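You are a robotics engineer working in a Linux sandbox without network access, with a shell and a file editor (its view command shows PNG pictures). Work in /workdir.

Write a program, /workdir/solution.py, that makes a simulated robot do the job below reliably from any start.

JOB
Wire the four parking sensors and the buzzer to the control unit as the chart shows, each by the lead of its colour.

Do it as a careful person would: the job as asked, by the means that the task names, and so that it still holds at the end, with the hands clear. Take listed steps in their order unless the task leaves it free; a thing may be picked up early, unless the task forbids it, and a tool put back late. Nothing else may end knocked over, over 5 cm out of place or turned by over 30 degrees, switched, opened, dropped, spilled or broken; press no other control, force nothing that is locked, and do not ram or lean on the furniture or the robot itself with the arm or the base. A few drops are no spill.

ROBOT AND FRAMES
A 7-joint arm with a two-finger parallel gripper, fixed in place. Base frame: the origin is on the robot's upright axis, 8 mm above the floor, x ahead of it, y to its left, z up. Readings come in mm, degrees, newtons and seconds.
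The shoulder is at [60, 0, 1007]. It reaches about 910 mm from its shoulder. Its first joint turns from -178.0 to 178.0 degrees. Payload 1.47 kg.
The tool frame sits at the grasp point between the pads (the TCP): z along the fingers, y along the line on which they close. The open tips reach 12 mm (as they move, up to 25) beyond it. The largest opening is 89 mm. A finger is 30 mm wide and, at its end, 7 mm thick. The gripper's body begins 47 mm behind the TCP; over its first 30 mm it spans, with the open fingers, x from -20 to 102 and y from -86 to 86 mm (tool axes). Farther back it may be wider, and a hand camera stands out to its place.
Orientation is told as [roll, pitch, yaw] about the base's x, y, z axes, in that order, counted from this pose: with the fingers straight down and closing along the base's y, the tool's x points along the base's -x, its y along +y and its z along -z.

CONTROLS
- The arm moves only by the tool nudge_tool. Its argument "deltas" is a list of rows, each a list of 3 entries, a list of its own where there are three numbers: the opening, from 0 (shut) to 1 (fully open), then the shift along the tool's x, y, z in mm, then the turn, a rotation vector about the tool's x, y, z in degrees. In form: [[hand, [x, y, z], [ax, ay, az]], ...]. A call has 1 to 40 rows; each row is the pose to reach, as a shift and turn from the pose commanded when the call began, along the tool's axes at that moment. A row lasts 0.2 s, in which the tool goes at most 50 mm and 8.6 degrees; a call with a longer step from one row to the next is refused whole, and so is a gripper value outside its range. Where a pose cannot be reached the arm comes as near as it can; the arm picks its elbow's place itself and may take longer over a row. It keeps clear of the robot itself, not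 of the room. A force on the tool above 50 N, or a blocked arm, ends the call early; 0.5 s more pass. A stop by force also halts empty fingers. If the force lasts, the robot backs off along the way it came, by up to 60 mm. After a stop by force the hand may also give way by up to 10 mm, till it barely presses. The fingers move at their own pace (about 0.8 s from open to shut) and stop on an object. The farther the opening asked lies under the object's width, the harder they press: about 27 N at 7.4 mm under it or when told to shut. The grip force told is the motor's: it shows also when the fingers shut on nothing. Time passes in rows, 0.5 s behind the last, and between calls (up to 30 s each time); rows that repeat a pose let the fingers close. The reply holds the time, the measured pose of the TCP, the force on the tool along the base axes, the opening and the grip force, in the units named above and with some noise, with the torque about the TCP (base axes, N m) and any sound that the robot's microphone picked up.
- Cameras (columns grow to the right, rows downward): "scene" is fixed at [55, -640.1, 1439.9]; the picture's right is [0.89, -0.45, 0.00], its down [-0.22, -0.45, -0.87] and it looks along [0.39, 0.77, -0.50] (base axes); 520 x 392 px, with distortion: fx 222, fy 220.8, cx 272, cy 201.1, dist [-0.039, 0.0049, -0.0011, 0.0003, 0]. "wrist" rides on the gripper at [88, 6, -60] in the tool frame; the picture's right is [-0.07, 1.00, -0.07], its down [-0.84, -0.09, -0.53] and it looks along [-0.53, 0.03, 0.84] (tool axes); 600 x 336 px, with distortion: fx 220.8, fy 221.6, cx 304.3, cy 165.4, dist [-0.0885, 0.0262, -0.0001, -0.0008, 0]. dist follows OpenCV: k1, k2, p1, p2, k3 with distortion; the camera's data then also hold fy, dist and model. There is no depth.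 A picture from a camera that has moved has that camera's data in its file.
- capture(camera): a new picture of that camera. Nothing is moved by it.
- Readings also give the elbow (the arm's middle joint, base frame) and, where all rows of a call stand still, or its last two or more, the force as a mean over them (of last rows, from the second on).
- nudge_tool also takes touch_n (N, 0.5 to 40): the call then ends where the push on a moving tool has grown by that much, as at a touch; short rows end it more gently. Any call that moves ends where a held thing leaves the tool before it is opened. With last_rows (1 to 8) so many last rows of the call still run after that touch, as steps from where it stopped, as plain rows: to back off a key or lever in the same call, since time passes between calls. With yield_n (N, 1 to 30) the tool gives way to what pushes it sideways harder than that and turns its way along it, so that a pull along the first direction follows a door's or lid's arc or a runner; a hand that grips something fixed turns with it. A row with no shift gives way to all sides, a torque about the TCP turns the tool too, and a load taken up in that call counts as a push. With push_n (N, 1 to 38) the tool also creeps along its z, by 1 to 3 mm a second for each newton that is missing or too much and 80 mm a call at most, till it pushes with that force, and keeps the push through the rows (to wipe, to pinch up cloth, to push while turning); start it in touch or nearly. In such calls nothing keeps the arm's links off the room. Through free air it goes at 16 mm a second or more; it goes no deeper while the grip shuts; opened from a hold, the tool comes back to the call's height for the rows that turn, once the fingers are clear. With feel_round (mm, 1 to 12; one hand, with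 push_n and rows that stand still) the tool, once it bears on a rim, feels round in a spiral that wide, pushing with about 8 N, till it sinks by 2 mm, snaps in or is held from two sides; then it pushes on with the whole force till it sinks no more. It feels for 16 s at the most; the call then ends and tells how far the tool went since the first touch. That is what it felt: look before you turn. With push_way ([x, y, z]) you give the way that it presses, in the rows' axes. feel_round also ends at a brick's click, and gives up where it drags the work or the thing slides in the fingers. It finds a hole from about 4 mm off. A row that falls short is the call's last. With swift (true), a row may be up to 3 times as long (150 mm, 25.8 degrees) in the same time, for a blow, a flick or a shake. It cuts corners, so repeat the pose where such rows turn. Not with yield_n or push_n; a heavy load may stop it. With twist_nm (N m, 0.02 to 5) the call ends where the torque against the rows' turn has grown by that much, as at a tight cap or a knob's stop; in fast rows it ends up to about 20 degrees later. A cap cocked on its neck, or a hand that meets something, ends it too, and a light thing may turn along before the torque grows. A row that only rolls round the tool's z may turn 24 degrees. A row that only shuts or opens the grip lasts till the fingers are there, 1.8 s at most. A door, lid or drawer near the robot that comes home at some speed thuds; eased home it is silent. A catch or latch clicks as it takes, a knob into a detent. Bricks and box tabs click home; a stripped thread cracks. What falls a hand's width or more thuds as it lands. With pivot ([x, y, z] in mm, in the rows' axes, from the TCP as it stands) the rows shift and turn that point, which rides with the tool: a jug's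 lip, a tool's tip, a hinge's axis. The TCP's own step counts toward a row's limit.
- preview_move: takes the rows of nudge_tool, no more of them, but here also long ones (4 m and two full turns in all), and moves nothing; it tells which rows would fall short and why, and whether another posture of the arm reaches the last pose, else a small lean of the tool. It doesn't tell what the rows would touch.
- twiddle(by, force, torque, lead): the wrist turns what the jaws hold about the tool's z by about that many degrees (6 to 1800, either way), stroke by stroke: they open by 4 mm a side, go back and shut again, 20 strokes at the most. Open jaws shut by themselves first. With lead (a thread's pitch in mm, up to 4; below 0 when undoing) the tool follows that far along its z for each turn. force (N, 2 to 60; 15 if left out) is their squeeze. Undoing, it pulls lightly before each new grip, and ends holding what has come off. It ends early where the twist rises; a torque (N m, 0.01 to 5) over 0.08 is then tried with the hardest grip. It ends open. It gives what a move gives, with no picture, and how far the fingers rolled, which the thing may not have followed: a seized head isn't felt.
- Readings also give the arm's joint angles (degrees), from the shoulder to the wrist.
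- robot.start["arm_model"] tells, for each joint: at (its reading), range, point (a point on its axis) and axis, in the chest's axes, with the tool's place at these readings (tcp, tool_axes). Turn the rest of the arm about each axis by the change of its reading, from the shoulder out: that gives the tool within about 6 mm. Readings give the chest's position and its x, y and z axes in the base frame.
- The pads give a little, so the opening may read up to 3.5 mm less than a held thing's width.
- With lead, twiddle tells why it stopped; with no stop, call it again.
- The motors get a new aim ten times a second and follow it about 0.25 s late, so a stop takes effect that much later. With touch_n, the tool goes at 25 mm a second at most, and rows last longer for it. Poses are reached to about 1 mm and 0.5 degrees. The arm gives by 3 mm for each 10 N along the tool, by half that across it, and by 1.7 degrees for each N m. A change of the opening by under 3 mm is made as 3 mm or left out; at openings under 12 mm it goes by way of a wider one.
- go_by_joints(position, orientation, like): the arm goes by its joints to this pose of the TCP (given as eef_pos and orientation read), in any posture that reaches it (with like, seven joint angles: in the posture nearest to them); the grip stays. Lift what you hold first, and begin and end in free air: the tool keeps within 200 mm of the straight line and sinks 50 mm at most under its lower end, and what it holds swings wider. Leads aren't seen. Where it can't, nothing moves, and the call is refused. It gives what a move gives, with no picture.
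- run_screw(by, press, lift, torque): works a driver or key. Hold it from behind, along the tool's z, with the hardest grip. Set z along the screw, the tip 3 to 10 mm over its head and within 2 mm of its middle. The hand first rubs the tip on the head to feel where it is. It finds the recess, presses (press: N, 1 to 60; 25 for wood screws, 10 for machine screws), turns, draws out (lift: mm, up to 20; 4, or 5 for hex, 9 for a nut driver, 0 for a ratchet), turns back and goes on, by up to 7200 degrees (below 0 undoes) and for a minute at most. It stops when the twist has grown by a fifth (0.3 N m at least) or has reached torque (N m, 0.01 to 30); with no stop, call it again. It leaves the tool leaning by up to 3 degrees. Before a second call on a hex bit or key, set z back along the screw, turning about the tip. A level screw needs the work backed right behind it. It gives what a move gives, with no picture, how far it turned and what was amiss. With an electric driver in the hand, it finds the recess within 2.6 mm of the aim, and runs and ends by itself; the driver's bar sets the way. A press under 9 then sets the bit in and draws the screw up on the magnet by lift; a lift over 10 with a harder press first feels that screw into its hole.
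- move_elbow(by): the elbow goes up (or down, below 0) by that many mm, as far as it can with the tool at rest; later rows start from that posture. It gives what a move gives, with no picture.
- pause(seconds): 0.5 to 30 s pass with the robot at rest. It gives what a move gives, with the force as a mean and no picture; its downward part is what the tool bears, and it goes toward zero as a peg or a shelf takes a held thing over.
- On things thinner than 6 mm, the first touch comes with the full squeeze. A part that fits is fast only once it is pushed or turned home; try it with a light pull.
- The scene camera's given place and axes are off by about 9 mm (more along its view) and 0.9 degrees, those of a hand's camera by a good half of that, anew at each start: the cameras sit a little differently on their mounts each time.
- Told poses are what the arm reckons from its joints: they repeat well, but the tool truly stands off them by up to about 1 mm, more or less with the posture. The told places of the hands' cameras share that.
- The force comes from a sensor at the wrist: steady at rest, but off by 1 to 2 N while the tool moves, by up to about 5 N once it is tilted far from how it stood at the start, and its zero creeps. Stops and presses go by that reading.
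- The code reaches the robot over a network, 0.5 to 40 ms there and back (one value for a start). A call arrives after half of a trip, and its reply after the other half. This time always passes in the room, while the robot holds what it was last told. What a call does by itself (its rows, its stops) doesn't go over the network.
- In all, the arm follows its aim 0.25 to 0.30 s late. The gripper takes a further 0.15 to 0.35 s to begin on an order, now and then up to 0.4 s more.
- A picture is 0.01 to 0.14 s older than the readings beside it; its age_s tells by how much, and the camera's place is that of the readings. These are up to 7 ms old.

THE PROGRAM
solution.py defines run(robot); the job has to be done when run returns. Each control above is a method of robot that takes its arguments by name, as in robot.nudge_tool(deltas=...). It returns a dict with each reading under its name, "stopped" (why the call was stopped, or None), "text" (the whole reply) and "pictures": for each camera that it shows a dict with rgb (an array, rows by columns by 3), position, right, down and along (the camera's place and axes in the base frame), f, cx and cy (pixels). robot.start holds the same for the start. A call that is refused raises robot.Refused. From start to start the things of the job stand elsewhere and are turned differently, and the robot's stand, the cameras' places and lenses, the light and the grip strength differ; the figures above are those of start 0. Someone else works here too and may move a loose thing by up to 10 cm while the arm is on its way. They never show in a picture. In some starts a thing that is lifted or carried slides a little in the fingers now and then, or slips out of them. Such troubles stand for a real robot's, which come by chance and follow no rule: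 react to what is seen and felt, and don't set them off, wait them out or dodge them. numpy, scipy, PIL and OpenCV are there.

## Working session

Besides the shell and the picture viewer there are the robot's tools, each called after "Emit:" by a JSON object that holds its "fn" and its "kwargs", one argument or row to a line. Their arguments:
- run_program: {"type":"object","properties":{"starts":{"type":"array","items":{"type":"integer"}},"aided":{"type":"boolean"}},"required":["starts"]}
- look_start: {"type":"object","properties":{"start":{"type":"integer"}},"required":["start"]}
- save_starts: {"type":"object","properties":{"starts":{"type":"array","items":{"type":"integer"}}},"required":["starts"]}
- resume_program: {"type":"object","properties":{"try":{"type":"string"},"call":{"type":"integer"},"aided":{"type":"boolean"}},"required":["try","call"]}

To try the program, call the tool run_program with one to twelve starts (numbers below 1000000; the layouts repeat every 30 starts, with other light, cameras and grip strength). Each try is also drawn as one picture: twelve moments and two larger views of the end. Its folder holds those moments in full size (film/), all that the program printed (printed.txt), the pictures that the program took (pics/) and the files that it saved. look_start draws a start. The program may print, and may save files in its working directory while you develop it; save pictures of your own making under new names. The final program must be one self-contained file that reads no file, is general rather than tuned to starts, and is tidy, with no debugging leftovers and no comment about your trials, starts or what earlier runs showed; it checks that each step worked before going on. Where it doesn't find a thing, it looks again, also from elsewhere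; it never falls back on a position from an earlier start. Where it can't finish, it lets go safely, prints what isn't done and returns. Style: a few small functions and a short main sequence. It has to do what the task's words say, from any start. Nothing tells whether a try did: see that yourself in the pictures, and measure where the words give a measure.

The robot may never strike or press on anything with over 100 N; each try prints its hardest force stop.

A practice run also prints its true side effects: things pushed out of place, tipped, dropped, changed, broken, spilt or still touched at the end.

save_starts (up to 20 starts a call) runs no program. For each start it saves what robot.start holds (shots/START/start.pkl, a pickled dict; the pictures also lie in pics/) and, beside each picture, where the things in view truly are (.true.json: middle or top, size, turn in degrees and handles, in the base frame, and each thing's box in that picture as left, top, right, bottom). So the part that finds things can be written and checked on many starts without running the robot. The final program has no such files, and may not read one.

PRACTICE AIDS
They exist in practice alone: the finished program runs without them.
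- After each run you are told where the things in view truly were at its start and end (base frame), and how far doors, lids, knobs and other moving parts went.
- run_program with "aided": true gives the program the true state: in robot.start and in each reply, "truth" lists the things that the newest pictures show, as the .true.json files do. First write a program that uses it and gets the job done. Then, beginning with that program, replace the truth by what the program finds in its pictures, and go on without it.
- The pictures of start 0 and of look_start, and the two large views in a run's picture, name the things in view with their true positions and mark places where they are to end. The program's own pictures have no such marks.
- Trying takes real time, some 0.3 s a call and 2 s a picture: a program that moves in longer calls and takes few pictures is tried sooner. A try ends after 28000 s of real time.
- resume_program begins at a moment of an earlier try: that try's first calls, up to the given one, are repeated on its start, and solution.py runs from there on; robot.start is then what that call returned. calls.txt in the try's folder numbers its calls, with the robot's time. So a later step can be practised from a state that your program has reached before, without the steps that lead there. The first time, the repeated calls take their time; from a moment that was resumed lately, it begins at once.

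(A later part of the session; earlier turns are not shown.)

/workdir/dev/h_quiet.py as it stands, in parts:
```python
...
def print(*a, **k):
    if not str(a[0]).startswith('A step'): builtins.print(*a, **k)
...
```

```bash
cd /workdir; ls runs/026_start144; grep -n "again\|TROUBLE" runs/026_start144/log.txt | tail -30; tail -150 runs/026_start144/moves.txt | cut -c1-220
```

```text
calls.txt
film
film.png
log.pkl
log.txt
moves.txt
pics
printed.txt
solution.py
278: 945 #91 c556 again sensor 1 True 0.41
284: 965 #91 c570 again sensor 2 True 0.70
290: 983 #91 c584 again A True 0.67
292:1009 #91 c599 TROUBLE something is in the hand's way
294:1023 #91 c610 TROUBLE something is in the hand's way
296:1038 #91 c621 TROUBLE something is in the hand's way
302:1051 #91 c632 again E True 0.53
308:1069 #91 c646 again buzzer True 0.34
314:1087 #91 c660 again sensor 3 True 0.42
321:1109 #91 c675 again sensor 4 True 0.67
323:1130 #91 c690 TROUBLE something is in the hand's way
325:1144 #91 c701 TROUBLE something is in the hand's way
327:1158 #91 c712 TROUBLE something is in the hand's way
c568 nudge 2 962 <[-25.2 158.2 62.7] [0.4 11.5 -10.1]> [-13.9 -1.1 4.3] 15.7 [  51   24    1  115  -24   34 -149]   
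c569 nudge 2 963 <[-24.8 158.3 62.7] [0.4 10.9 -10.2]> [-20.7 -1.6 6.5] 15.7 [  51   25    2  114  -23   35 -149]   
c570 nudge 4 965 <[-25.3 158.2 61.8] [0.3 12.1 -9.9]> [2.5 0.5 -0.3] 15.7 [  51   24    1  116  -24   33 -149]   
c571 nudge 2 966 <[-26.7 158.2 62.1] [0.3 12.1 -9.9]> [0.2 -0.4 -0.3] 24.5 [  51   24    1  116  -24   32 -148]   
c572 nudge 3 968 <[-26.7 165.1 105.0] [0.3 12.1 -9.9]> [0.2 -0.3 -0.3] 24.5 [  50   20    3  115  -22   38 -150]   
c573 nudge 2 970 <[-26.7 165.1 105.1] [0.3 12.1 -9.9]> [0.1 -0.3 -0.4] 17.3 [  50   20    3  115  -22   38 -150]   
c574 nudge 2 971 <[-35.1 165.3 109.3] [0.3 12.1 -9.9]> [0.2 -0.4 -0.3] 17.3 [  50   18    4  116  -22   38 -150]   
c575 go_by 0 972 <[-35.1 67.6 110.5] [-0.0 18.0 -9.9]> [0.2 -0.3 -0.4] 17.3 [  42   13    0  126  -25   25 -158]   
c576 nudge 2 973 <[-27.4 66.5 107.3] [-0.0 17.9 -9.9]> [-0.0 -0.2 -0.4] 17.3 [  42   14    0  125  -25   25 -158]   
c577 nudge 2 974 <[-27.4 66.5 107.3] [-0.0 17.9 -9.9]> [-0.0 -0.4 -0.3] 24.5 [  42   14    0  125  -25   25 -158]   
c578 nudge 2 976 <[-28.3 67.1 80.7] [-0.0 18.0 -9.9]> [0.2 -0.3 -0.4] 24.5 [  42   17   -1  125  -28   22 -155]   
c579 nudge 5 977 <[-28.1 67.4 62.8] [-0.1 18.2 -10.4]> [0.0 -0.1 -0.1] 24.5 [  44   20   -3  126  -31   19 -152]   
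c580 nudge 2 979 <[-28.2 67.6 62.7] [-0.0 18.2 -10.4]> [-0.3 0.3 -0.3] 17.6 [  44   20   -3  126  -31   19 -152]   
c581 nudge 2 980 <[-28.0 67.6 62.8] [-0.1 17.9 -10.4]> [-8.9 0.1 3.2] 17.6 [  44   20   -2  125  -30   20 -152]   
c582 nudge 2 981 <[-27.7 67.8 62.9] [-0.1 17.5 -10.4]> [-15.9 0.2 4.7] 17.6 [  43   20   -2  125  -30   20 -152]   
c583 nudge 2 982 <[-27.5 67.9 63.0] [-0.1 17.1 -10.5]> [-22.1 0.8 5.7] 17.6 [  43   20   -2  124  -30   21 -153]   
c584 nudge 4 983 <[-27.9 67.7 62.5] [-0.0 18.1 -10.4]> [2.3 0.9 -0.3] 17.6 [  43   20   -2  125  -31   19 -152]   
c585 nudge 2 984 <[-28.7 67.9 62.9] [-0.0 18.2 -10.4]> [0.0 -0.1 -0.4] 24.5 [  43   20   -2  126  -31   19 -151]   
c586 nudge 3 987 <[-28.5 75.4 104.0] [-0.0 18.2 -10.4]> [0.2 -0.1 -0.4] 24.5 [  42   14    1  125  -27   25 -155]   
c587 nudge 2 988 <[-28.5 75.4 104.0] [-0.0 18.2 -10.4]> [0.2 -0.3 -0.3] 17.3 [  42   14    1  125  -27   25 -155]   
c588 nudge 2 989 <[-35.2 75.3 109.7] [-0.0 18.2 -10.4]> [0.3 -0.1 -0.5] 17.3 [  42   13    1  126  -27   26 -155]   
c589 nudge 3 990 <[-59.8 74.6 160.7] [-0.0 18.2 -10.4]> [0.2 -0.0 -0.4] 17.3 [  41    3    3  130  -22   32 -159]   
c590 go_by 0 997 <[-60.5 28.6 160.1] [-0.0 18.2 9.9]> [0.2 -0.2 -0.6] 17.3 [ 39   3  -6 130  22  32 159]   
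c591 nudge 3 998 <[-28.1 29.4 107.0] [0.0 17.8 10.3]> [0.4 -0.2 -0.5] 17.3 [ 33  14   2 124  25  26 156]   
c592 nudge 2 999 <[-28.1 29.4 107.2] [0.0 17.8 10.3]> [0.2 -0.1 -0.3] 24.5 [ 33  14   2 124  25  26 156]   
c593 nudge 2 1001 <[-27.9 28.7 81.0] [0.1 18.1 9.9]> [0.3 -0.3 -0.5] 24.5 [ 32  18   3 125  28  22 153]   
c594 nudge 5 1002 <[-27.6 28.6 71.8] [0.1 18.1 9.9]> [0.4 -0.2 -0.4] 24.5 [ 32  19   3 125  28  21 152]  stopped in row 4: the force on the tool changed by as much as was aske 
c595 nudge 3 1004 <[-27.7 28.4 71.1] [0.1 18.1 9.9]> [0.2 -0.2 -0.2] 24.5 [ 32  19   3 125  28  21 152]  stopped in row 2: the force on the tool changed by as much as was aske 
c596 nudge 3 1004 <[-27.7 28.4 70.9] [-0.0 18.3 9.8]> [0.2 -0.2 -0.1] 24.5 [ 32  19   3 125  29  20 152]  stopped in row 2: the force on the tool changed by as much as was aske 
c597 nudge 2 1005 <[-27.6 28.6 71.1] [-0.1 18.0 10.2]> [0.5 -0.2 -0.2] 24.5 [ 32  19   3 125  29  21 152]   
c598 nudge 2 1008 <[-27.7 23.0 104.8] [-0.1 18.0 10.2]> [0.4 -0.2 -0.6] 24.5 [ 32  15   1 124  26  26 154]   
c599 nudge 2 1009 <[-27.8 23.2 104.8] [-0.1 18.0 10.2]> [0.4 -0.2 -0.5] 17.3 [ 32  15   1 124  26  26 154]   
c600 nudge 2 1010 <[-35.0 23.2 109.2] [-0.1 18.0 10.2]> [0.4 -0.1 -0.5] 17.3 [ 32  13   1 126  26  26 154]   
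c601 go_by 0 1011 <[-35.2 -3.7 110.3] [-0.1 6.1 10.0]> [0.3 -0.5 -0.4] 17.3 [ 32  19  -3 113  17  45 159]   
c602 nudge 2 1012 <[-23.7 -2.9 109.1] [0.0 6.1 10.0]> [0.3 -0.5 -0.3] 17.3 [ 32  21  -3 111  17  46 160]   
c603 nudge 2 1013 <[-23.6 -2.8 109.1] [-0.1 5.7 9.8]> [0.1 -0.6 -0.2] 24.5 [ 32  21  -3 110  16  46 160]   
c604 nudge 2 1015 <[-23.5 -3.3 81.4] [0.0 6.2 10.0]> [0.3 -0.5 -0.2] 24.5 [ 30  23   0 112  16  42 159]   
c605 nudge 5 1017 <[-23.1 -3.7 72.5] [0.0 6.2 10.0]> [0.3 -0.5 -0.4] 24.5 [ 30  24   0 112  17  40 159]  stopped in row 5: the force on the tool changed by as much as was aske 
c606 nudge 3 1018 <[-22.3 -3.7 71.8] [-0.1 6.2 10.0]> [0.3 -0.5 -0.3] 24.5 [ 30  24   0 112  17  40 159]  stopped in row 3: the force on the tool changed by as much as was aske 
c607 nudge 3 1019 <[-22.1 -3.8 71.7] [0.0 6.2 10.0]> [0.1 -0.5 0.1] 24.5 [ 30  24   0 112  17  40 159]  stopped in row 2: the force on the tool changed by as much as was aske 
c608 nudge 2 1020 <[-22.0 -3.8 71.7] [0.0 6.2 10.0]> [0.3 -0.5 -0.1] 24.5 [ 30  24   0 112  17  40 159]   
c609 nudge 2 1022 <[-22.1 -9.9 104.8] [0.0 6.2 10.0]> [0.2 -0.5 -0.2] 24.5 [ 30  21  -1 110  16  45 160]   
c610 nudge 2 1023 <[-22.5 -8.9 104.6] [0.0 6.2 10.0]> [0.3 -0.5 -0.2] 17.3 [ 30  21  -1 110  16  45 160]   
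c611 nudge 2 1024 <[-34.9 -9.3 109.7] [0.1 6.3 10.0]> [0.3 -0.5 -0.1] 17.3 [ 30  19  -1 113  16  45 159]   
c612 go_by 0 1025 <[-35.0 -31.6 109.9] [-0.0 18.0 0.0]> [0.2 -0.1 -0.5] 17.3 [ 33  13  -4 126   9  23 163]   
c613 nudge 2 1026 <[-28.2 -31.6 108.4] [-0.1 17.9 0.0]> [0.1 -0.2 -0.3] 17.3 [ 33  15  -4 125   9  23 163]   
c614 nudge 2 1028 <[-27.9 -32.4 108.1] [-0.1 18.0 0.0]> [0.1 -0.2 -0.3] 24.5 [ 33  15  -4 124   9  23 163]   
c615 nudge 2 1029 <[-28.6 -31.9 81.2] [-0.1 17.9 0.0]> [0.1 -0.2 -0.1] 24.5 [ 30  18   0 125   8  19 163]   
c616 nudge 5 1031 <[-27.9 -31.3 67.1] [0.4 17.9 0.0]> [0.1 -0.6 -0.3] 24.5 [ 29  20   1 125   9  17 162]  stopped in row 5: the force on the tool changed by as much as was aske 
c617 nudge 2 1032 <[-27.4 -31.3 66.9] [0.1 18.1 -0.1]> [-0.1 -0.2 0.5] 24.5 [ 30  20   0 125   9  17 163]  stopped in row 2: the force on the tool changed by as much as was aske 
c618 nudge 2 1033 <[-27.3 -31.3 66.8] [0.1 18.1 -0.1]> [-0.3 -0.1 0.6] 24.5 [ 30  20   0 125   9  17 163]  stopped in row 2: the force on the tool changed by as much as was aske 
c619 nudge 2 1034 <[-26.9 -31.2 66.8] [0.1 18.1 -0.1]> [-0.3 -0.2 0.3] 24.5 [ 30  20   0 125   9  17 163]   
c620 nudge 3 1036 <[-26.3 -31.4 105.3] [0.1 18.2 -0.1]> [0.1 -0.1 -0.3] 24.5 [ 30  15  -1 124   8  22 164]   
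c621 nudge 2 1038 <[-26.6 -31.1 105.0] [0.1 18.2 -0.1]> [0.2 -0.3 -0.3] 17.3 [ 30  15  -1 125   8  22 164]   
c622 nudge 2 1039 <[-35.0 -31.5 109.8] [0.1 18.2 -0.1]> [0.2 -0.3 -0.3] 17.3 [ 30  13  -1 126   8  23 164]   
c623 go_by 0 1040 <[-35.0 -66.6 110.4] [0.0 11.9 10.0]> [0.1 -0.3 -0.5] 17.3 [ 21  18   2 115  20  39 150]   
c624 nudge 2 1041 <[-25.8 -66.7 106.6] [-0.1 11.8 10.0]> [0.2 -0.3 -0.2] 17.3 [ 22  20   2 113  19  39 151]   
c625 nudge 2 1042 <[-26.3 -67.6 106.9] [0.1 12.1 10.1]> [0.2 -0.4 -0.4] 24.5 [ 21  20   2 114  20  39 150]   
c626 nudge 2 1044 <[-25.5 -67.0 79.8] [0.1 12.1 10.2]> [0.3 -0.5 -0.3] 24.5 [ 21  23   2 114  21  36 149]   
c627 nudge 5 1045 <[-25.7 -66.4 62.3] [-0.5 11.8 9.8]> [0.3 -0.4 -0.3] 24.5 [ 22  25   2 115  21  34 149]   
c628 nudge 2 1047 <[-25.8 -66.2 62.3] [-0.4 11.7 9.8]> [0.1 0.2 -0.3] 15.1 [ 22  25   2 115  21  34 149]   
c629 nudge 2 1048 <[-25.7 -66.3 62.4] [-0.5 11.5 9.9]> [-6.9 1.0 2.9] 15.1 [ 22  25   2 114  21  34 149]   
c630 nudge 2 1048 <[-25.5 -66.5 62.5] [-0.3 11.2 10.1]> [-17.0 1.1 6.8] 15.1 [ 22  25   2 114  21  35 149]   
c631 nudge 2 1050 <[-25.2 -66.5 62.8] [-0.3 10.7 10.2]> [-23.3 1.1 7.1] 15.1 [ 22  25   2 113  21  36 150]   
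c632 nudge 4 1051 <[-25.7 -66.4 62.2] [-0.2 11.9 9.9]> [2.4 0.6 -0.3] 15.1 [ 22  25   2 115  22  33 148]   
c633 nudge 2 1052 <[-26.7 -67.1 62.5] [-0.2 11.9 9.9]> [0.2 -0.3 -0.2] 23.9 [ 21  25   2 115  22  33 148]   
c634 nudge 3 1055 <[-26.9 -74.2 104.7] [-0.2 12.0 9.9]> [0.3 -0.5 -0.4] 23.9 [ 21  20   1 113  20  39 150]   
c635 nudge 2 1056 <[-27.0 -74.2 104.7] [-0.2 12.0 9.9]> [0.2 -0.4 -0.5] 17.3 [ 21  20   1 113  20  39 150]   
c636 nudge 2 1057 <[-34.9 -74.7 109.5] [-0.2 12.0 9.9]> [0.4 -0.5 -0.4] 17.3 [ 21  19   1 115  20  39 150]   
c637 go_by 0 1058 <[-35.5 -155.8 110.5] [-0.2 12.1 -0.1]> [-0.3 -1.2 -0.5] 17.3 [ 17  21   0 112   8  36 152]   
c638 nudge 2 1059 <[-25.7 -154.0 106.8] [0.1 12.0 0.0]> [0.2 -0.4 -0.4] 17.3 [ 17  23   0 110   8  36 152]   
c639 nudge 2 1060 <[-25.7 -154.0 106.8] [0.1 12.1 0.0]> [0.2 -0.3 -0.3] 23.9 [ 17  23   0 110   8  36 152]   
c640 nudge 2 1062 <[-25.9 -155.6 80.6] [0.1 12.0 0.1]> [0.0 -0.3 -0.1] 23.9 [ 17  26   0 111   8  33 152]   
c641 nudge 5 1064 <[-25.9 -154.7 62.3] [0.1 12.0 0.0]> [0.2 -0.4 -0.2] 23.9 [ 17  27   0 111   9  31 151]   
c642 nudge 2 1065 <[-26.0 -154.8 62.2] [0.1 12.0 0.0]> [0.1 -0.5 -0.1] 15.1 [ 17  27   0 111   9  31 151]   
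c643 nudge 2 1066 <[-25.8 -154.8 62.4] [-0.0 11.7 0.2]> [-7.9 0.9 3.2] 15.1 [ 17  28   0 111   9  31 151]   
c644 nudge 2 1067 <[-25.8 -154.7 62.6] [-0.2 11.4 0.2]> [-13.8 1.2 4.0] 15.1 [ 17  28   0 110   8  32 152]   
c645 nudge 2 1068 <[-25.6 -154.7 62.6] [-0.2 11.1 0.4]> [-22.0 2.6 7.1] 15.1 [ 17  28   0 110   8  32 152]   
c646 nudge 4 1069 <[-25.9 -154.6 62.1] [-0.0 12.1 0.0]> [3.1 -1.5 -0.2] 15.1 [ 17  27   0 111   9  30 151]   
c647 nudge 2 1070 <[-26.8 -154.2 62.5] [-0.0 12.1 0.0]> [0.3 -0.5 -0.2] 23.9 [ 17  27   0 111   9  30 151]   
c648 nudge 3 1073 <[-27.1 -154.5 105.2] [-0.0 12.1 0.0]> [0.3 -0.5 -0.4] 23.9 [ 18  23  -1 110   8  36 152]   
c649 nudge 2 1074 <[-27.1 -154.5 105.2] [-0.0 12.1 0.0]> [0.3 -0.5 -0.3] 16.7 [ 18  23  -1 110   8  36 152]   
c650 nudge 2 1075 <[-35.0 -154.2 110.2] [-0.1 12.1 -0.1]> [0.2 -0.4 -0.1] 16.7 [ 18  21  -1 112   8  36 152]   
c651 go_by 0 1076 <[-34.7 -244.5 109.8] [-0.0 12.0 0.1]> [0.5 -0.3 -0.4] 16.7 [ 10  28  -2 101  11  41 142]   
c652 nudge 2 1077 <[-25.9 -245.1 108.0] [-0.0 12.1 0.0]> [0.2 -0.4 -0.3] 16.7 [ 11  30  -2  99  11  42 143]   
c653 nudge 2 1078 <[-25.9 -245.1 108.0] [-0.0 12.1 0.0]> [0.2 -0.4 -0.2] 23.9 [ 11  30  -2  99  11  42 143]   
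c654 nudge 2 1080 <[-26.5 -245.3 80.3] [-0.0 12.0 0.0]> [0.3 -0.5 -0.2] 23.9 [  9  32   0 100  10  38 143]   
c655 nudge 5 1082 <[-25.5 -244.8 62.1] [-0.0 12.1 0.0]> [0.4 -0.5 -0.2] 23.9 [  9  34   0 100  10  36 142]   
c656 nudge 2 1083 <[-25.6 -244.7 62.1] [-0.0 12.0 0.0]> [0.0 -0.3 -0.2] 15.1 [  9  34   0 100  10  36 142]   
c657 nudge 2 1084 <[-25.5 -244.8 62.2] [-0.0 11.7 0.1]> [-7.8 1.7 2.9] 15.1 [  9  34   0 100  10  36 142]   
c658 nudge 2 1085 <[-25.3 -244.7 62.4] [-0.1 11.3 0.3]> [-14.8 3.6 4.5] 15.1 [  9  34   0  99  10  37 143]   
c659 nudge 2 1086 <[-25.2 -244.6 62.5] [-0.2 11.1 0.4]> [-20.1 4.1 5.0] 14.8 [  9  35   0  99  10  38 143]   
c660 nudge 4 1087 <[-25.5 -244.5 62.0] [-0.0 12.0 0.0]> [2.2 0.2 -0.2] 14.8 [  9  34   0 100  10  36 142]   
c661 nudge 2 1089 <[-26.4 -245.1 62.0] [-0.0 12.0 0.0]> [0.2 -0.4 -0.3] 23.9 [  9  34   0 100  10  36 142]   
c662 nudge 3 1091 <[-27.0 -245.0 105.8] [-0.0 12.0 0.0]> [0.3 -0.5 -0.3] 23.9 [ 10  30  -1  99  10  41 143]   
c663 nudge 2 1092 <[-27.0 -245.0 105.9] [-0.0 12.0 0.0]> [0.1 -0.5 -0.4] 16.7 [ 10  30  -1  99  10  41 143]   
c664 nudge 2 1093 <[-34.8 -244.7 109.3] [-0.0 12.1 0.0]> [0.3 -0.4 -0.3] 16.7 [  9  28  -1 101  10  41 143]   
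c665 go_by 0 1095 <[-34.9 -365.0 110.1] [-0.0 12.0 0.0]> [0.2 -0.3 -0.3] 16.7 [ -1  42   0  78  10  51 135]   
c666 nudge 2 1097 <[-25.8 -365.3 107.6] [-0.0 12.0 0.0]> [0.3 -0.5 -0.4] 16.7 [  0  44   0  75  10  52 135]   
c667 nudge 2 1098 <[-25.8 -365.3 107.5] [-0.0 12.0 0.0]> [0.1 -0.5 -0.4] 23.9 [  0  44   0  75  10  52 135]   
c668 nudge 2 1100 <[-26.2 -364.7 80.1] [-0.0 12.0 0.0]> [0.3 -0.5 -0.2] 23.9 [  0  45   0  77  10  49 135]   
c669 nudge 5 1102 <[-26.0 -365.1 62.4] [-0.0 12.0 0.0]> [0.3 -0.5 -0.4] 23.9 [  0  47   0  77  10  47 134]   
c670 nudge 2 1103 <[-26.1 -364.8 62.3] [-0.0 12.0 0.0]> [-0.3 0.3 -0.3] 15.1 [  0  47   0  77  10  47 134]   
c671 nudge 2 1104 <[-26.0 -364.8 62.4] [-0.0 11.7 0.2]> [-7.4 3.0 2.2] 15.1 [  0  47   0  77  10  48 134]   
c672 nudge 2 1105 <[-25.8 -364.9 62.6] [-0.1 11.3 0.3]> [-14.5 5.6 3.4] 15.1 [  0  48   0  76  10  48 135]   
c673 nudge 2 1106 <[-25.7 -364.7 62.7] [-0.3 11.2 0.3]> [-19.7 5.5 4.5] 15.1 [  0  48  -1  76  10  49 135]   
c674 nudge 2 1107 <[-25.4 -365.1 62.7] [-0.3 10.8 0.4]> [-23.2 5.1 3.6] 15.1 [  0  48  -1  75  10  49 135]   
c675 nudge 5 1109 <[-25.9 -365.0 62.2] [-0.0 12.0 0.0]> [2.1 0.6 -0.4] 15.1 [  0  47   0  77  11  47 134]   
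c676 nudge 2 1110 <[-26.3 -365.4 62.5] [-0.0 12.0 0.0]> [0.4 -0.3 -0.2] 23.9 [  0  47   0  77  11  47 134]   
c677 nudge 3 1113 <[-26.1 -365.3 105.5] [-0.0 12.0 0.0]> [0.3 -0.4 -0.3] 23.9 [  0  44  -1  76  10  52 135]   
c678 nudge 2 1114 <[-26.1 -365.3 105.5] [-0.0 12.0 0.0]> [0.3 -0.4 -0.4] 16.7 [  0  44  -1  76  10  52 135]   
c679 nudge 2 1115 <[-35.1 -365.6 109.9] [-0.0 12.0 0.0]> [0.4 -0.3 -0.2] 16.7 [  0  42  -1  78  11  52 134]   
c680 nudge 3 1116 <[-60.4 -366.0 160.8] [-0.1 12.1 -0.1]> [0.4 -0.5 -0.1] 16.7 [ -1  34  -2  81  11  55 133]   
c681 go_by 0 1118 <[-60.2 29.4 160.0] [-0.2 18.0 9.9]> [0.3 -0.4 -0.4] 16.7 [ 32   3   2 129  21  32 160]   
c682 nudge 3 1119 <[-27.7 28.8 107.5] [-0.2 17.8 10.0]> [0.7 -0.4 -0.2] 16.7 [ 32  14   3 124  24  26 157]   
c683 nudge 2 1120 <[-27.6 28.9 107.4] [0.3 17.8 10.0]> [0.4 -0.1 -0.3] 23.9 [ 32  14   3 124  24  26 156]   
c684 nudge 2 1122 <[-28.4 28.6 80.7] [-0.1 18.2 10.3]> [0.6 -0.2 -0.2] 23.9 [ 31  18   4 125  27  22 153]   
c685 nudge 5 1123 <[-28.5 29.1 70.5] [-0.1 18.2 10.0]> [-0.1 0.1 0.5] 23.9 [ 31  19   4 125  28  20 153]  stopped in row 4: the force on the tool changed by as much as was aske 
c686 nudge 3 1124 <[-28.6 28.8 70.7] [-0.2 18.2 10.0]> [0.0 0.0 0.4] 23.9 [ 31  19   4 125  28  20 153]  stopped in row 2: the force on the tool changed by as much as was aske 
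c687 nudge 3 1125 <[-28.6 28.6 70.5] [-0.2 18.4 9.8]> [-0.7 0.1 1.3] 23.9 [ 31  19   4 126  28  20 153]  stopped in row 3: the force on the tool changed by as much as was aske 
c688 nudge 2 1126 <[-28.4 28.7 70.5] [-0.2 18.4 9.9]> [-0.0 -0.2 0.6] 23.9 [ 31  19   4 126  28  20 153]   
c689 nudge 2 1128 <[-27.8 22.6 104.8] [-0.2 18.4 9.9]> [0.6 -0.2 -0.5] 23.9 [ 31  15   2 125  25  25 155]   
c690 nudge 2 1130 <[-27.7 22.5 104.8] [-0.2 18.4 9.9]> [0.5 -0.2 -0.5] 16.7 [ 31  15   2 125  25  25 155]   
c691 nudge 2 1131 <[-35.1 22.3 109.4] [-0.2 18.4 9.9]> [0.6 -0.2 -0.4] 16.7 [ 31  13   2 126  25  25 155]   
c692 go_by 0 1132 <[-34.8 -3.6 110.2] [-0.2 6.1 10.0]> [0.6 -0.5 -0.1] 16.7 [ 31  19  -2 113  16  45 160]   
c693 nudge 2 1133 <[-23.5 -3.1 108.5] [0.2 5.7 9.8]> [0.6 -0.6 -0.1] 16.7 [ 31  21  -2 110  16  46 160]   
c694 nudge 2 1134 <[-23.6 -3.2 108.6] [0.3 6.1 10.0]> [0.6 -0.6 -0.1] 23.9 [ 31  21  -1 111  16  45 160]   
c695 nudge 2 1136 <[-24.0 -3.6 82.3] [-0.0 5.8 10.0]> [0.6 -0.5 -0.1] 23.9 [ 31  23  -1 112  17  42 159]   
c696 nudge 5 1137 <[-23.0 -3.4 71.5] [-0.0 5.8 10.0]> [0.2 -0.5 0.4] 23.9 [ 31  25  -1 112  17  41 159]  stopped in row 5: the force on the tool changed by as much as was aske 
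c697 nudge 3 1138 <[-22.7 -3.5 71.5] [-0.2 5.8 9.9]> [0.2 -0.4 0.5] 23.9 [ 31  25  -1 112  17  41 159]  stopped in row 3: the force on the tool changed by as much as was aske 
c698 nudge 3 1139 <[-22.3 -3.6 71.3] [-0.0 5.8 10.0]> [0.2 -0.3 0.5] 23.9 [ 31  25  -1 111  17  41 159]  stopped in row 3: the force on the tool changed by as much as was aske 
c699 nudge 2 1140 <[-22.2 -3.5 71.4] [-0.0 5.8 10.0]> [0.3 -0.4 0.2] 23.9 [ 31  25  -1 111  17  41 159]   
c700 nudge 2 1142 <[-22.7 -9.6 104.1] [-0.0 5.8 10.0]> [0.6 -0.6 -0.1] 23.9 [ 31  22  -2 110  16  46 160]   
c701 nudge 2 1144 <[-22.6 -9.6 104.1] [-0.0 5.8 10.0]> [0.7 -0.6 -0.2] 17.3 [ 31  22  -2 110  16  46 160]   
c702 nudge 2 1145 <[-34.6 -9.1 110.2] [-0.0 5.9 9.9]> [0.8 -0.6 -0.2] 16.7 [ 31  19  -2 113  16  45 159]   
c703 go_by 0 1146 <[-35.0 -31.5 110.2] [-0.1 18.1 0.1]> [0.0 0.0 -0.3] 17.3 [ 30  13  -1 126   8  23 164]   
c704 nudge 2 1147 <[-28.0 -33.0 107.9] [-0.1 18.0 0.1]> [0.5 -0.2 -0.2] 16.7 [ 30  15  -1 125   8  23 164]   
c705 nudge 2 1148 <[-28.0 -33.0 107.9] [-0.1 18.0 0.1]> [0.6 -0.2 -0.3] 23.9 [ 30  15  -1 125   8  23 164]   
c706 nudge 2 1150 <[-28.0 -31.9 80.6] [0.4 18.0 0.1]> [0.5 -0.3 -0.2] 23.9 [ 30  18   0 125   9  19 162]   
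c707 nudge 5 1151 <[-27.7 -31.1 66.6] [-0.1 17.9 0.0]> [0.4 -0.1 0.5] 23.9 [ 30  20   0 125   9  17 163]  stopped in row 5: the force on the tool changed by as much as was aske 
c708 nudge 2 1152 <[-27.4 -31.0 66.4] [-0.0 18.1 0.0]> [-0.7 2.0 4.5] 23.6 [ 30  20   0 125   9  17 162]   
c709 nudge 2 1154 <[-27.4 -31.2 66.3] [-0.1 18.3 -0.2]> [0.4 0.0 0.6] 23.6 [ 30  20   0 126   9  16 163]  stopped in row 2: the force on the tool changed by as much as was aske 
c710 nudge 2 1154 <[-27.4 -31.2 66.3] [-0.1 18.3 -0.2]> [0.1 0.0 0.3] 23.6 [ 30  20   0 126  10  16 163]   
c711 nudge 3 1157 <[-27.2 -31.2 104.4] [-0.1 18.3 -0.2]> [0.7 -0.3 -0.2] 23.9 [ 31  15  -2 125   8  22 164]   
c712 nudge 2 1158 <[-27.2 -31.2 104.5] [-0.1 18.3 -0.2]> [0.6 -0.2 -0.2] 17.3 [ 31  15  -2 125   8  22 164]   
c713 nudge 2 1159 <[-35.1 -31.5 110.3] [-0.1 18.3 -0.2]> [0.7 -0.1 -0.2] 17.3 [ 31  13  -2 126   8  22 164]   
c714 go_by 0 1163 <[-199.0 57.8 332.6] [-179.9 -29.1 0.1]> [0.7 0.1 -0.2] 17.3 [ 39 -43   0 145   0  48   1]   
c715 pause 0 1164 <[-198.7 57.7 332.6] [-180.0 -29.0 0.1]> [0.6 0.1 -0.2] 17.3 [ 39 -43   0 145   0  48   1]   
c717 go_by 0 1166 <[-199.6 -157.8 332.5] [179.8 -29.2 -0.1]> [0.6 0.1 -0.3] 17.3 [  3 -27   0 134  21  52 -46]   
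c718 pause 0 1167 <[-198.4 -157.8 332.8] [179.9 -29.2 0.0]> [0.6 0.1 -0.3] 17.3 [  3 -27   0 133  21  52 -46]   
```

```bash
cd /workdir; ls runs/026_start144/film runs/026_start144/pics | tail -22; grep -n "carry\|CONNECT" runs/026_start144/log.txt | cut -c1-120 | grep -B1 carry | grep -A1 " [ABCDE] "; cat dev/show.py; cat dev/h_log.py dev/h_quiet.py
```

```text
525_wrist.json
525_wrist.png
528_wrist.json
528_wrist.png
532_wrist.json
532_wrist.png
555_wrist.json
555_wrist.png
558_wrist.json
558_wrist.png
561_wrist.json
561_wrist.png
564_wrist.json
564_wrist.png
567_wrist.json
567_wrist.png
572_wrist.json
572_wrist.png
771_wrist.json
771_wrist.png
774_wrist.json
774_wrist.png
142: 445 #50 c270 CONNECT yellow D [-86.0 46.0 0.0] <[-85.7 45.7 7.8] [-72.5 0.0 0.0]>
147: 463 #51 c281 carry 3.32 72.48 -20
163: 503 #56 c310 CONNECT red B [-104.0 -76.0 0.0] <[-104.5 -76.4 8.0] [-104.7 0.9 0.0]>
168: 520 #57 c320 carry 3.52 104.41 -20
--
194: 620 #67 c378 CONNECT green A [-86.0 -164.0 0.0] <[-87.3 -161.4 8.2] [110.3 1.1 0.0]>
199: 634 #68 c386 carry 3.61 -110.22 20
213: 685 #73 c415 CONNECT blue E [-200.0 -150.0 0.0] <[-200.1 -149.5 8.0] [43.8 -0.6 0.0]>
218: 705 #74 c425 carry 1.18 -43.94 10
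--
240: 798 #84 c480 CONNECT white C [-162.0 226.0 0.0] <[-164.5 225.5 8.8] [-104.1 0.5 0.0]>
245: 814 #85 c488 carry 3.52 104.00 -20
import sys; from util import *
# usage: show.py run_dir cols scale idx...
d=glob.glob('/workdir/runs/'+sys.argv[1])[0]; L=load(d+'/log.pkl'); ims=[]; sc=float(sys.argv[3])
for k in map(int,sys.argv[4:]):
    im=cv2.resize(u8(L[k]['pic']['rgb'][...,::-1].astype(float),.8),None,fx=sc,fy=sc,interpolation=cv2.INTER_AREA if sc<1 else cv2.INTER_CUBIC); cv2.putText(im,str(k),(4,14),0,.5,(0,255,255)); ims.append(im)
sheet('/workdir/v/a.png',ims,int(sys.argv[2]))

import pickle, traceback, time, resource
cv2.setNumThreads(1)
_out = open('log.txt', 'w'); _log = []; _arm = None; _t0 = time.time(); _n = {}
def _f(a):
    if isinstance(a, Pose): return '<%s %s>' % (_f(a.p), _f(np.array(a[1:], float)))
    if isinstance(a, np.ndarray): return '[' + ' '.join('%.1f' % x for x in a.ravel()) + ']'
    if isinstance(a, (float, np.floating)): return '%.2f' % a
    if isinstance(a, (list, tuple)): return '(' + ' '.join(map(_f, a)) + ')'
    return str(a)
def note(*a):
    _n[a[0]] = _n.get(a[0], 0) + 1
    print('%4.0f #%d c%d' % (_arm.state['clock'], len(_log) - 1, _calls[0]), *map(_f, a), file=_out, flush=True)
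    if _log: _log[-1]['notes'].append([tuple(x) if isinstance(x, Pose) else x if isinstance(x, (str, float, int, np.ndarray, np.floating)) else _f(x) for x in a])
_calls = [0]
class _Spy:
    def __init__(s, r): s.r = r; s.start = r.start; s.Refused = r.Refused; s.truth = None; s.f = open('moves.txt', 'w')
    def __getattr__(s, k):
        def call(**kw):
            _calls[0] += 1
            r = getattr(s.r, k)(**kw)
            if k == 'capture': s.truth = r.get('truth')
            elif 'eef_pos' in r:
                print('c%d' % _calls[0], k[:5], len(kw.get('deltas', [])), '%.0f' % r['clock'], _f(_arm.in_frame(np.array(r['eef_pos']), turn('xyz', r['orientation']))), _f(np.array(r['wrist_force']) @ _arm.frame.axes), r['opening'], np.round(r['joint angles']).astype(int), r.get('heard', ''), (r['stopped'] or '')[:70], 'SHORT' * ('out of reach' in r['text']), file=s.f, flush=True)
                if r.get('heard') not in (None, 'snap'): note('HEARD', r['heard'])
            return r
        return call
_init, _look, _run = Arm.__init__, Arm.look, run
def _init2(s, robot):
    global _arm
    _arm = s; _init(s, robot)
def _flush():
    if _log:
        with open('log.pkl', 'ab') as f: pickle.dump(_log[-1], f)
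        _log[-1] = dict(notes=[])
def _look2(s):
    v = _look(s)
    _flush()
    _log.append(dict(pic=v.picture, truth=s.robot.truth, cal=(s.frame.p, s.frame.yaw, s.mount), state={k: x for k, x in s.state.items() if k not in ('truth', 'pictures')}, notes=[], call=_calls[0], plugged=set(s.plugged), start=None if _log else s.robot.start))
    return v
Arm.__init__, Arm.look = _init2, _look2
def run(robot):
    try: _run(_Spy(robot))
    except Exception: print(traceback.format_exc()[-300:])
    _flush()
    print('clock', round(_arm.state['clock']), {k: v for k, v in _n.items() if k.isupper() or k in ('pinch', 'lay')}, round(time.time() - _t0), 's', round(time.process_time()), 'cpu', resource.getrusage(0).ru_maxrss // 1000, 'MB')

_plug_in = plug_in
def plug_in(arm, grip, socket):
    state = arm.state; arm.look()
    hand = arm.pose; plug = Pose(hand.at(grip.p), hand.yaw, hand.tilt + grip.tilt, hand.roll)
    near = [(np.linalg.norm(arm.frame.local(np.array(t['centre'])) - plug.p), t) for t in _things(arm.robot.truth) if 'centre' in t and 'plug' in t['name']]
    t = cheapest(near)[1]
    note('inhand', grip, plug.local(arm.frame.local(np.array(t['centre']))) if t else '', t and 90 - t['tilt'])
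    return _plug_in(arm, grip, socket)
def _things(t):
    return t or []

import builtins
def print(*a, **k):
    if not str(a[0]).startswith('A step'): builtins.print(*a, **k)
plug_in = _plug_in
```

```bash
cd /workdir/runs/026_start144/pics; python3 -c "
import cv2,numpy as np
a=cv2.imread('771_wrist.png');b=cv2.imread('774_wrist.png')
print(a.shape)
cv2.imwrite('/workdir/v/a.png',np.vstack([cv2.resize(a[120:336,60:460],None,fx=3,fy=3,interpolation=cv2.INTER_CUBIC),cv2.resize(b[120:336,140:540],None,fx=3,fy=3,interpolation=cv2.INTER_CUBIC)]))
"
```

```text
(336, 600, 3)
```

View /workdir/v/a.png

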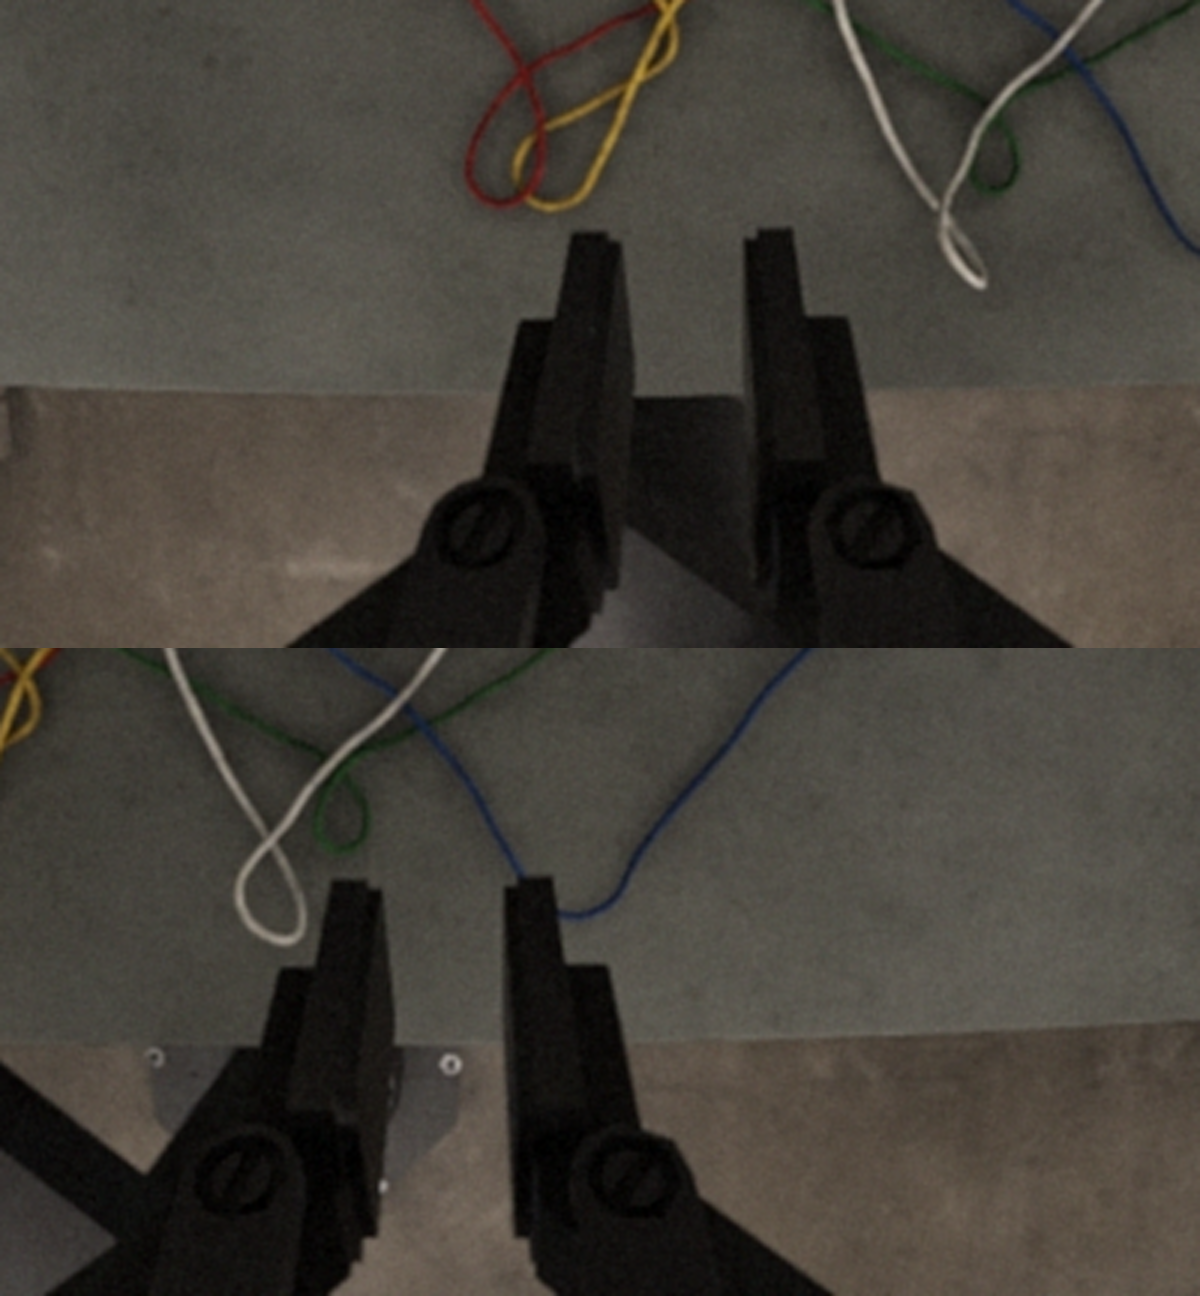

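```bash
cd /workdir/runs/026_start144/pics; python3 -c "
import cv2,numpy as np
a=cv2.imread('771_wrist.png');b=cv2.imread('774_wrist.png')
g=lambda i:(255*(i/255.)**.7).astype('uint8')
cv2.imwrite('/workdir/v/a.png',g(np.vstack([cv2.resize(a[0:100,250:450],None,fx=6,fy=6,interpolation=cv2.INTER_CUBIC)])))
"; ls ../film
```

```text
00_0s.png
01_42s.png
02_85s.png
03_134s.png
04_191s.png
05_279s.png
06_361s.png
07_500s.png
08_694s.png
09_877s.png
10_1024s.png
11_1167s.png
```

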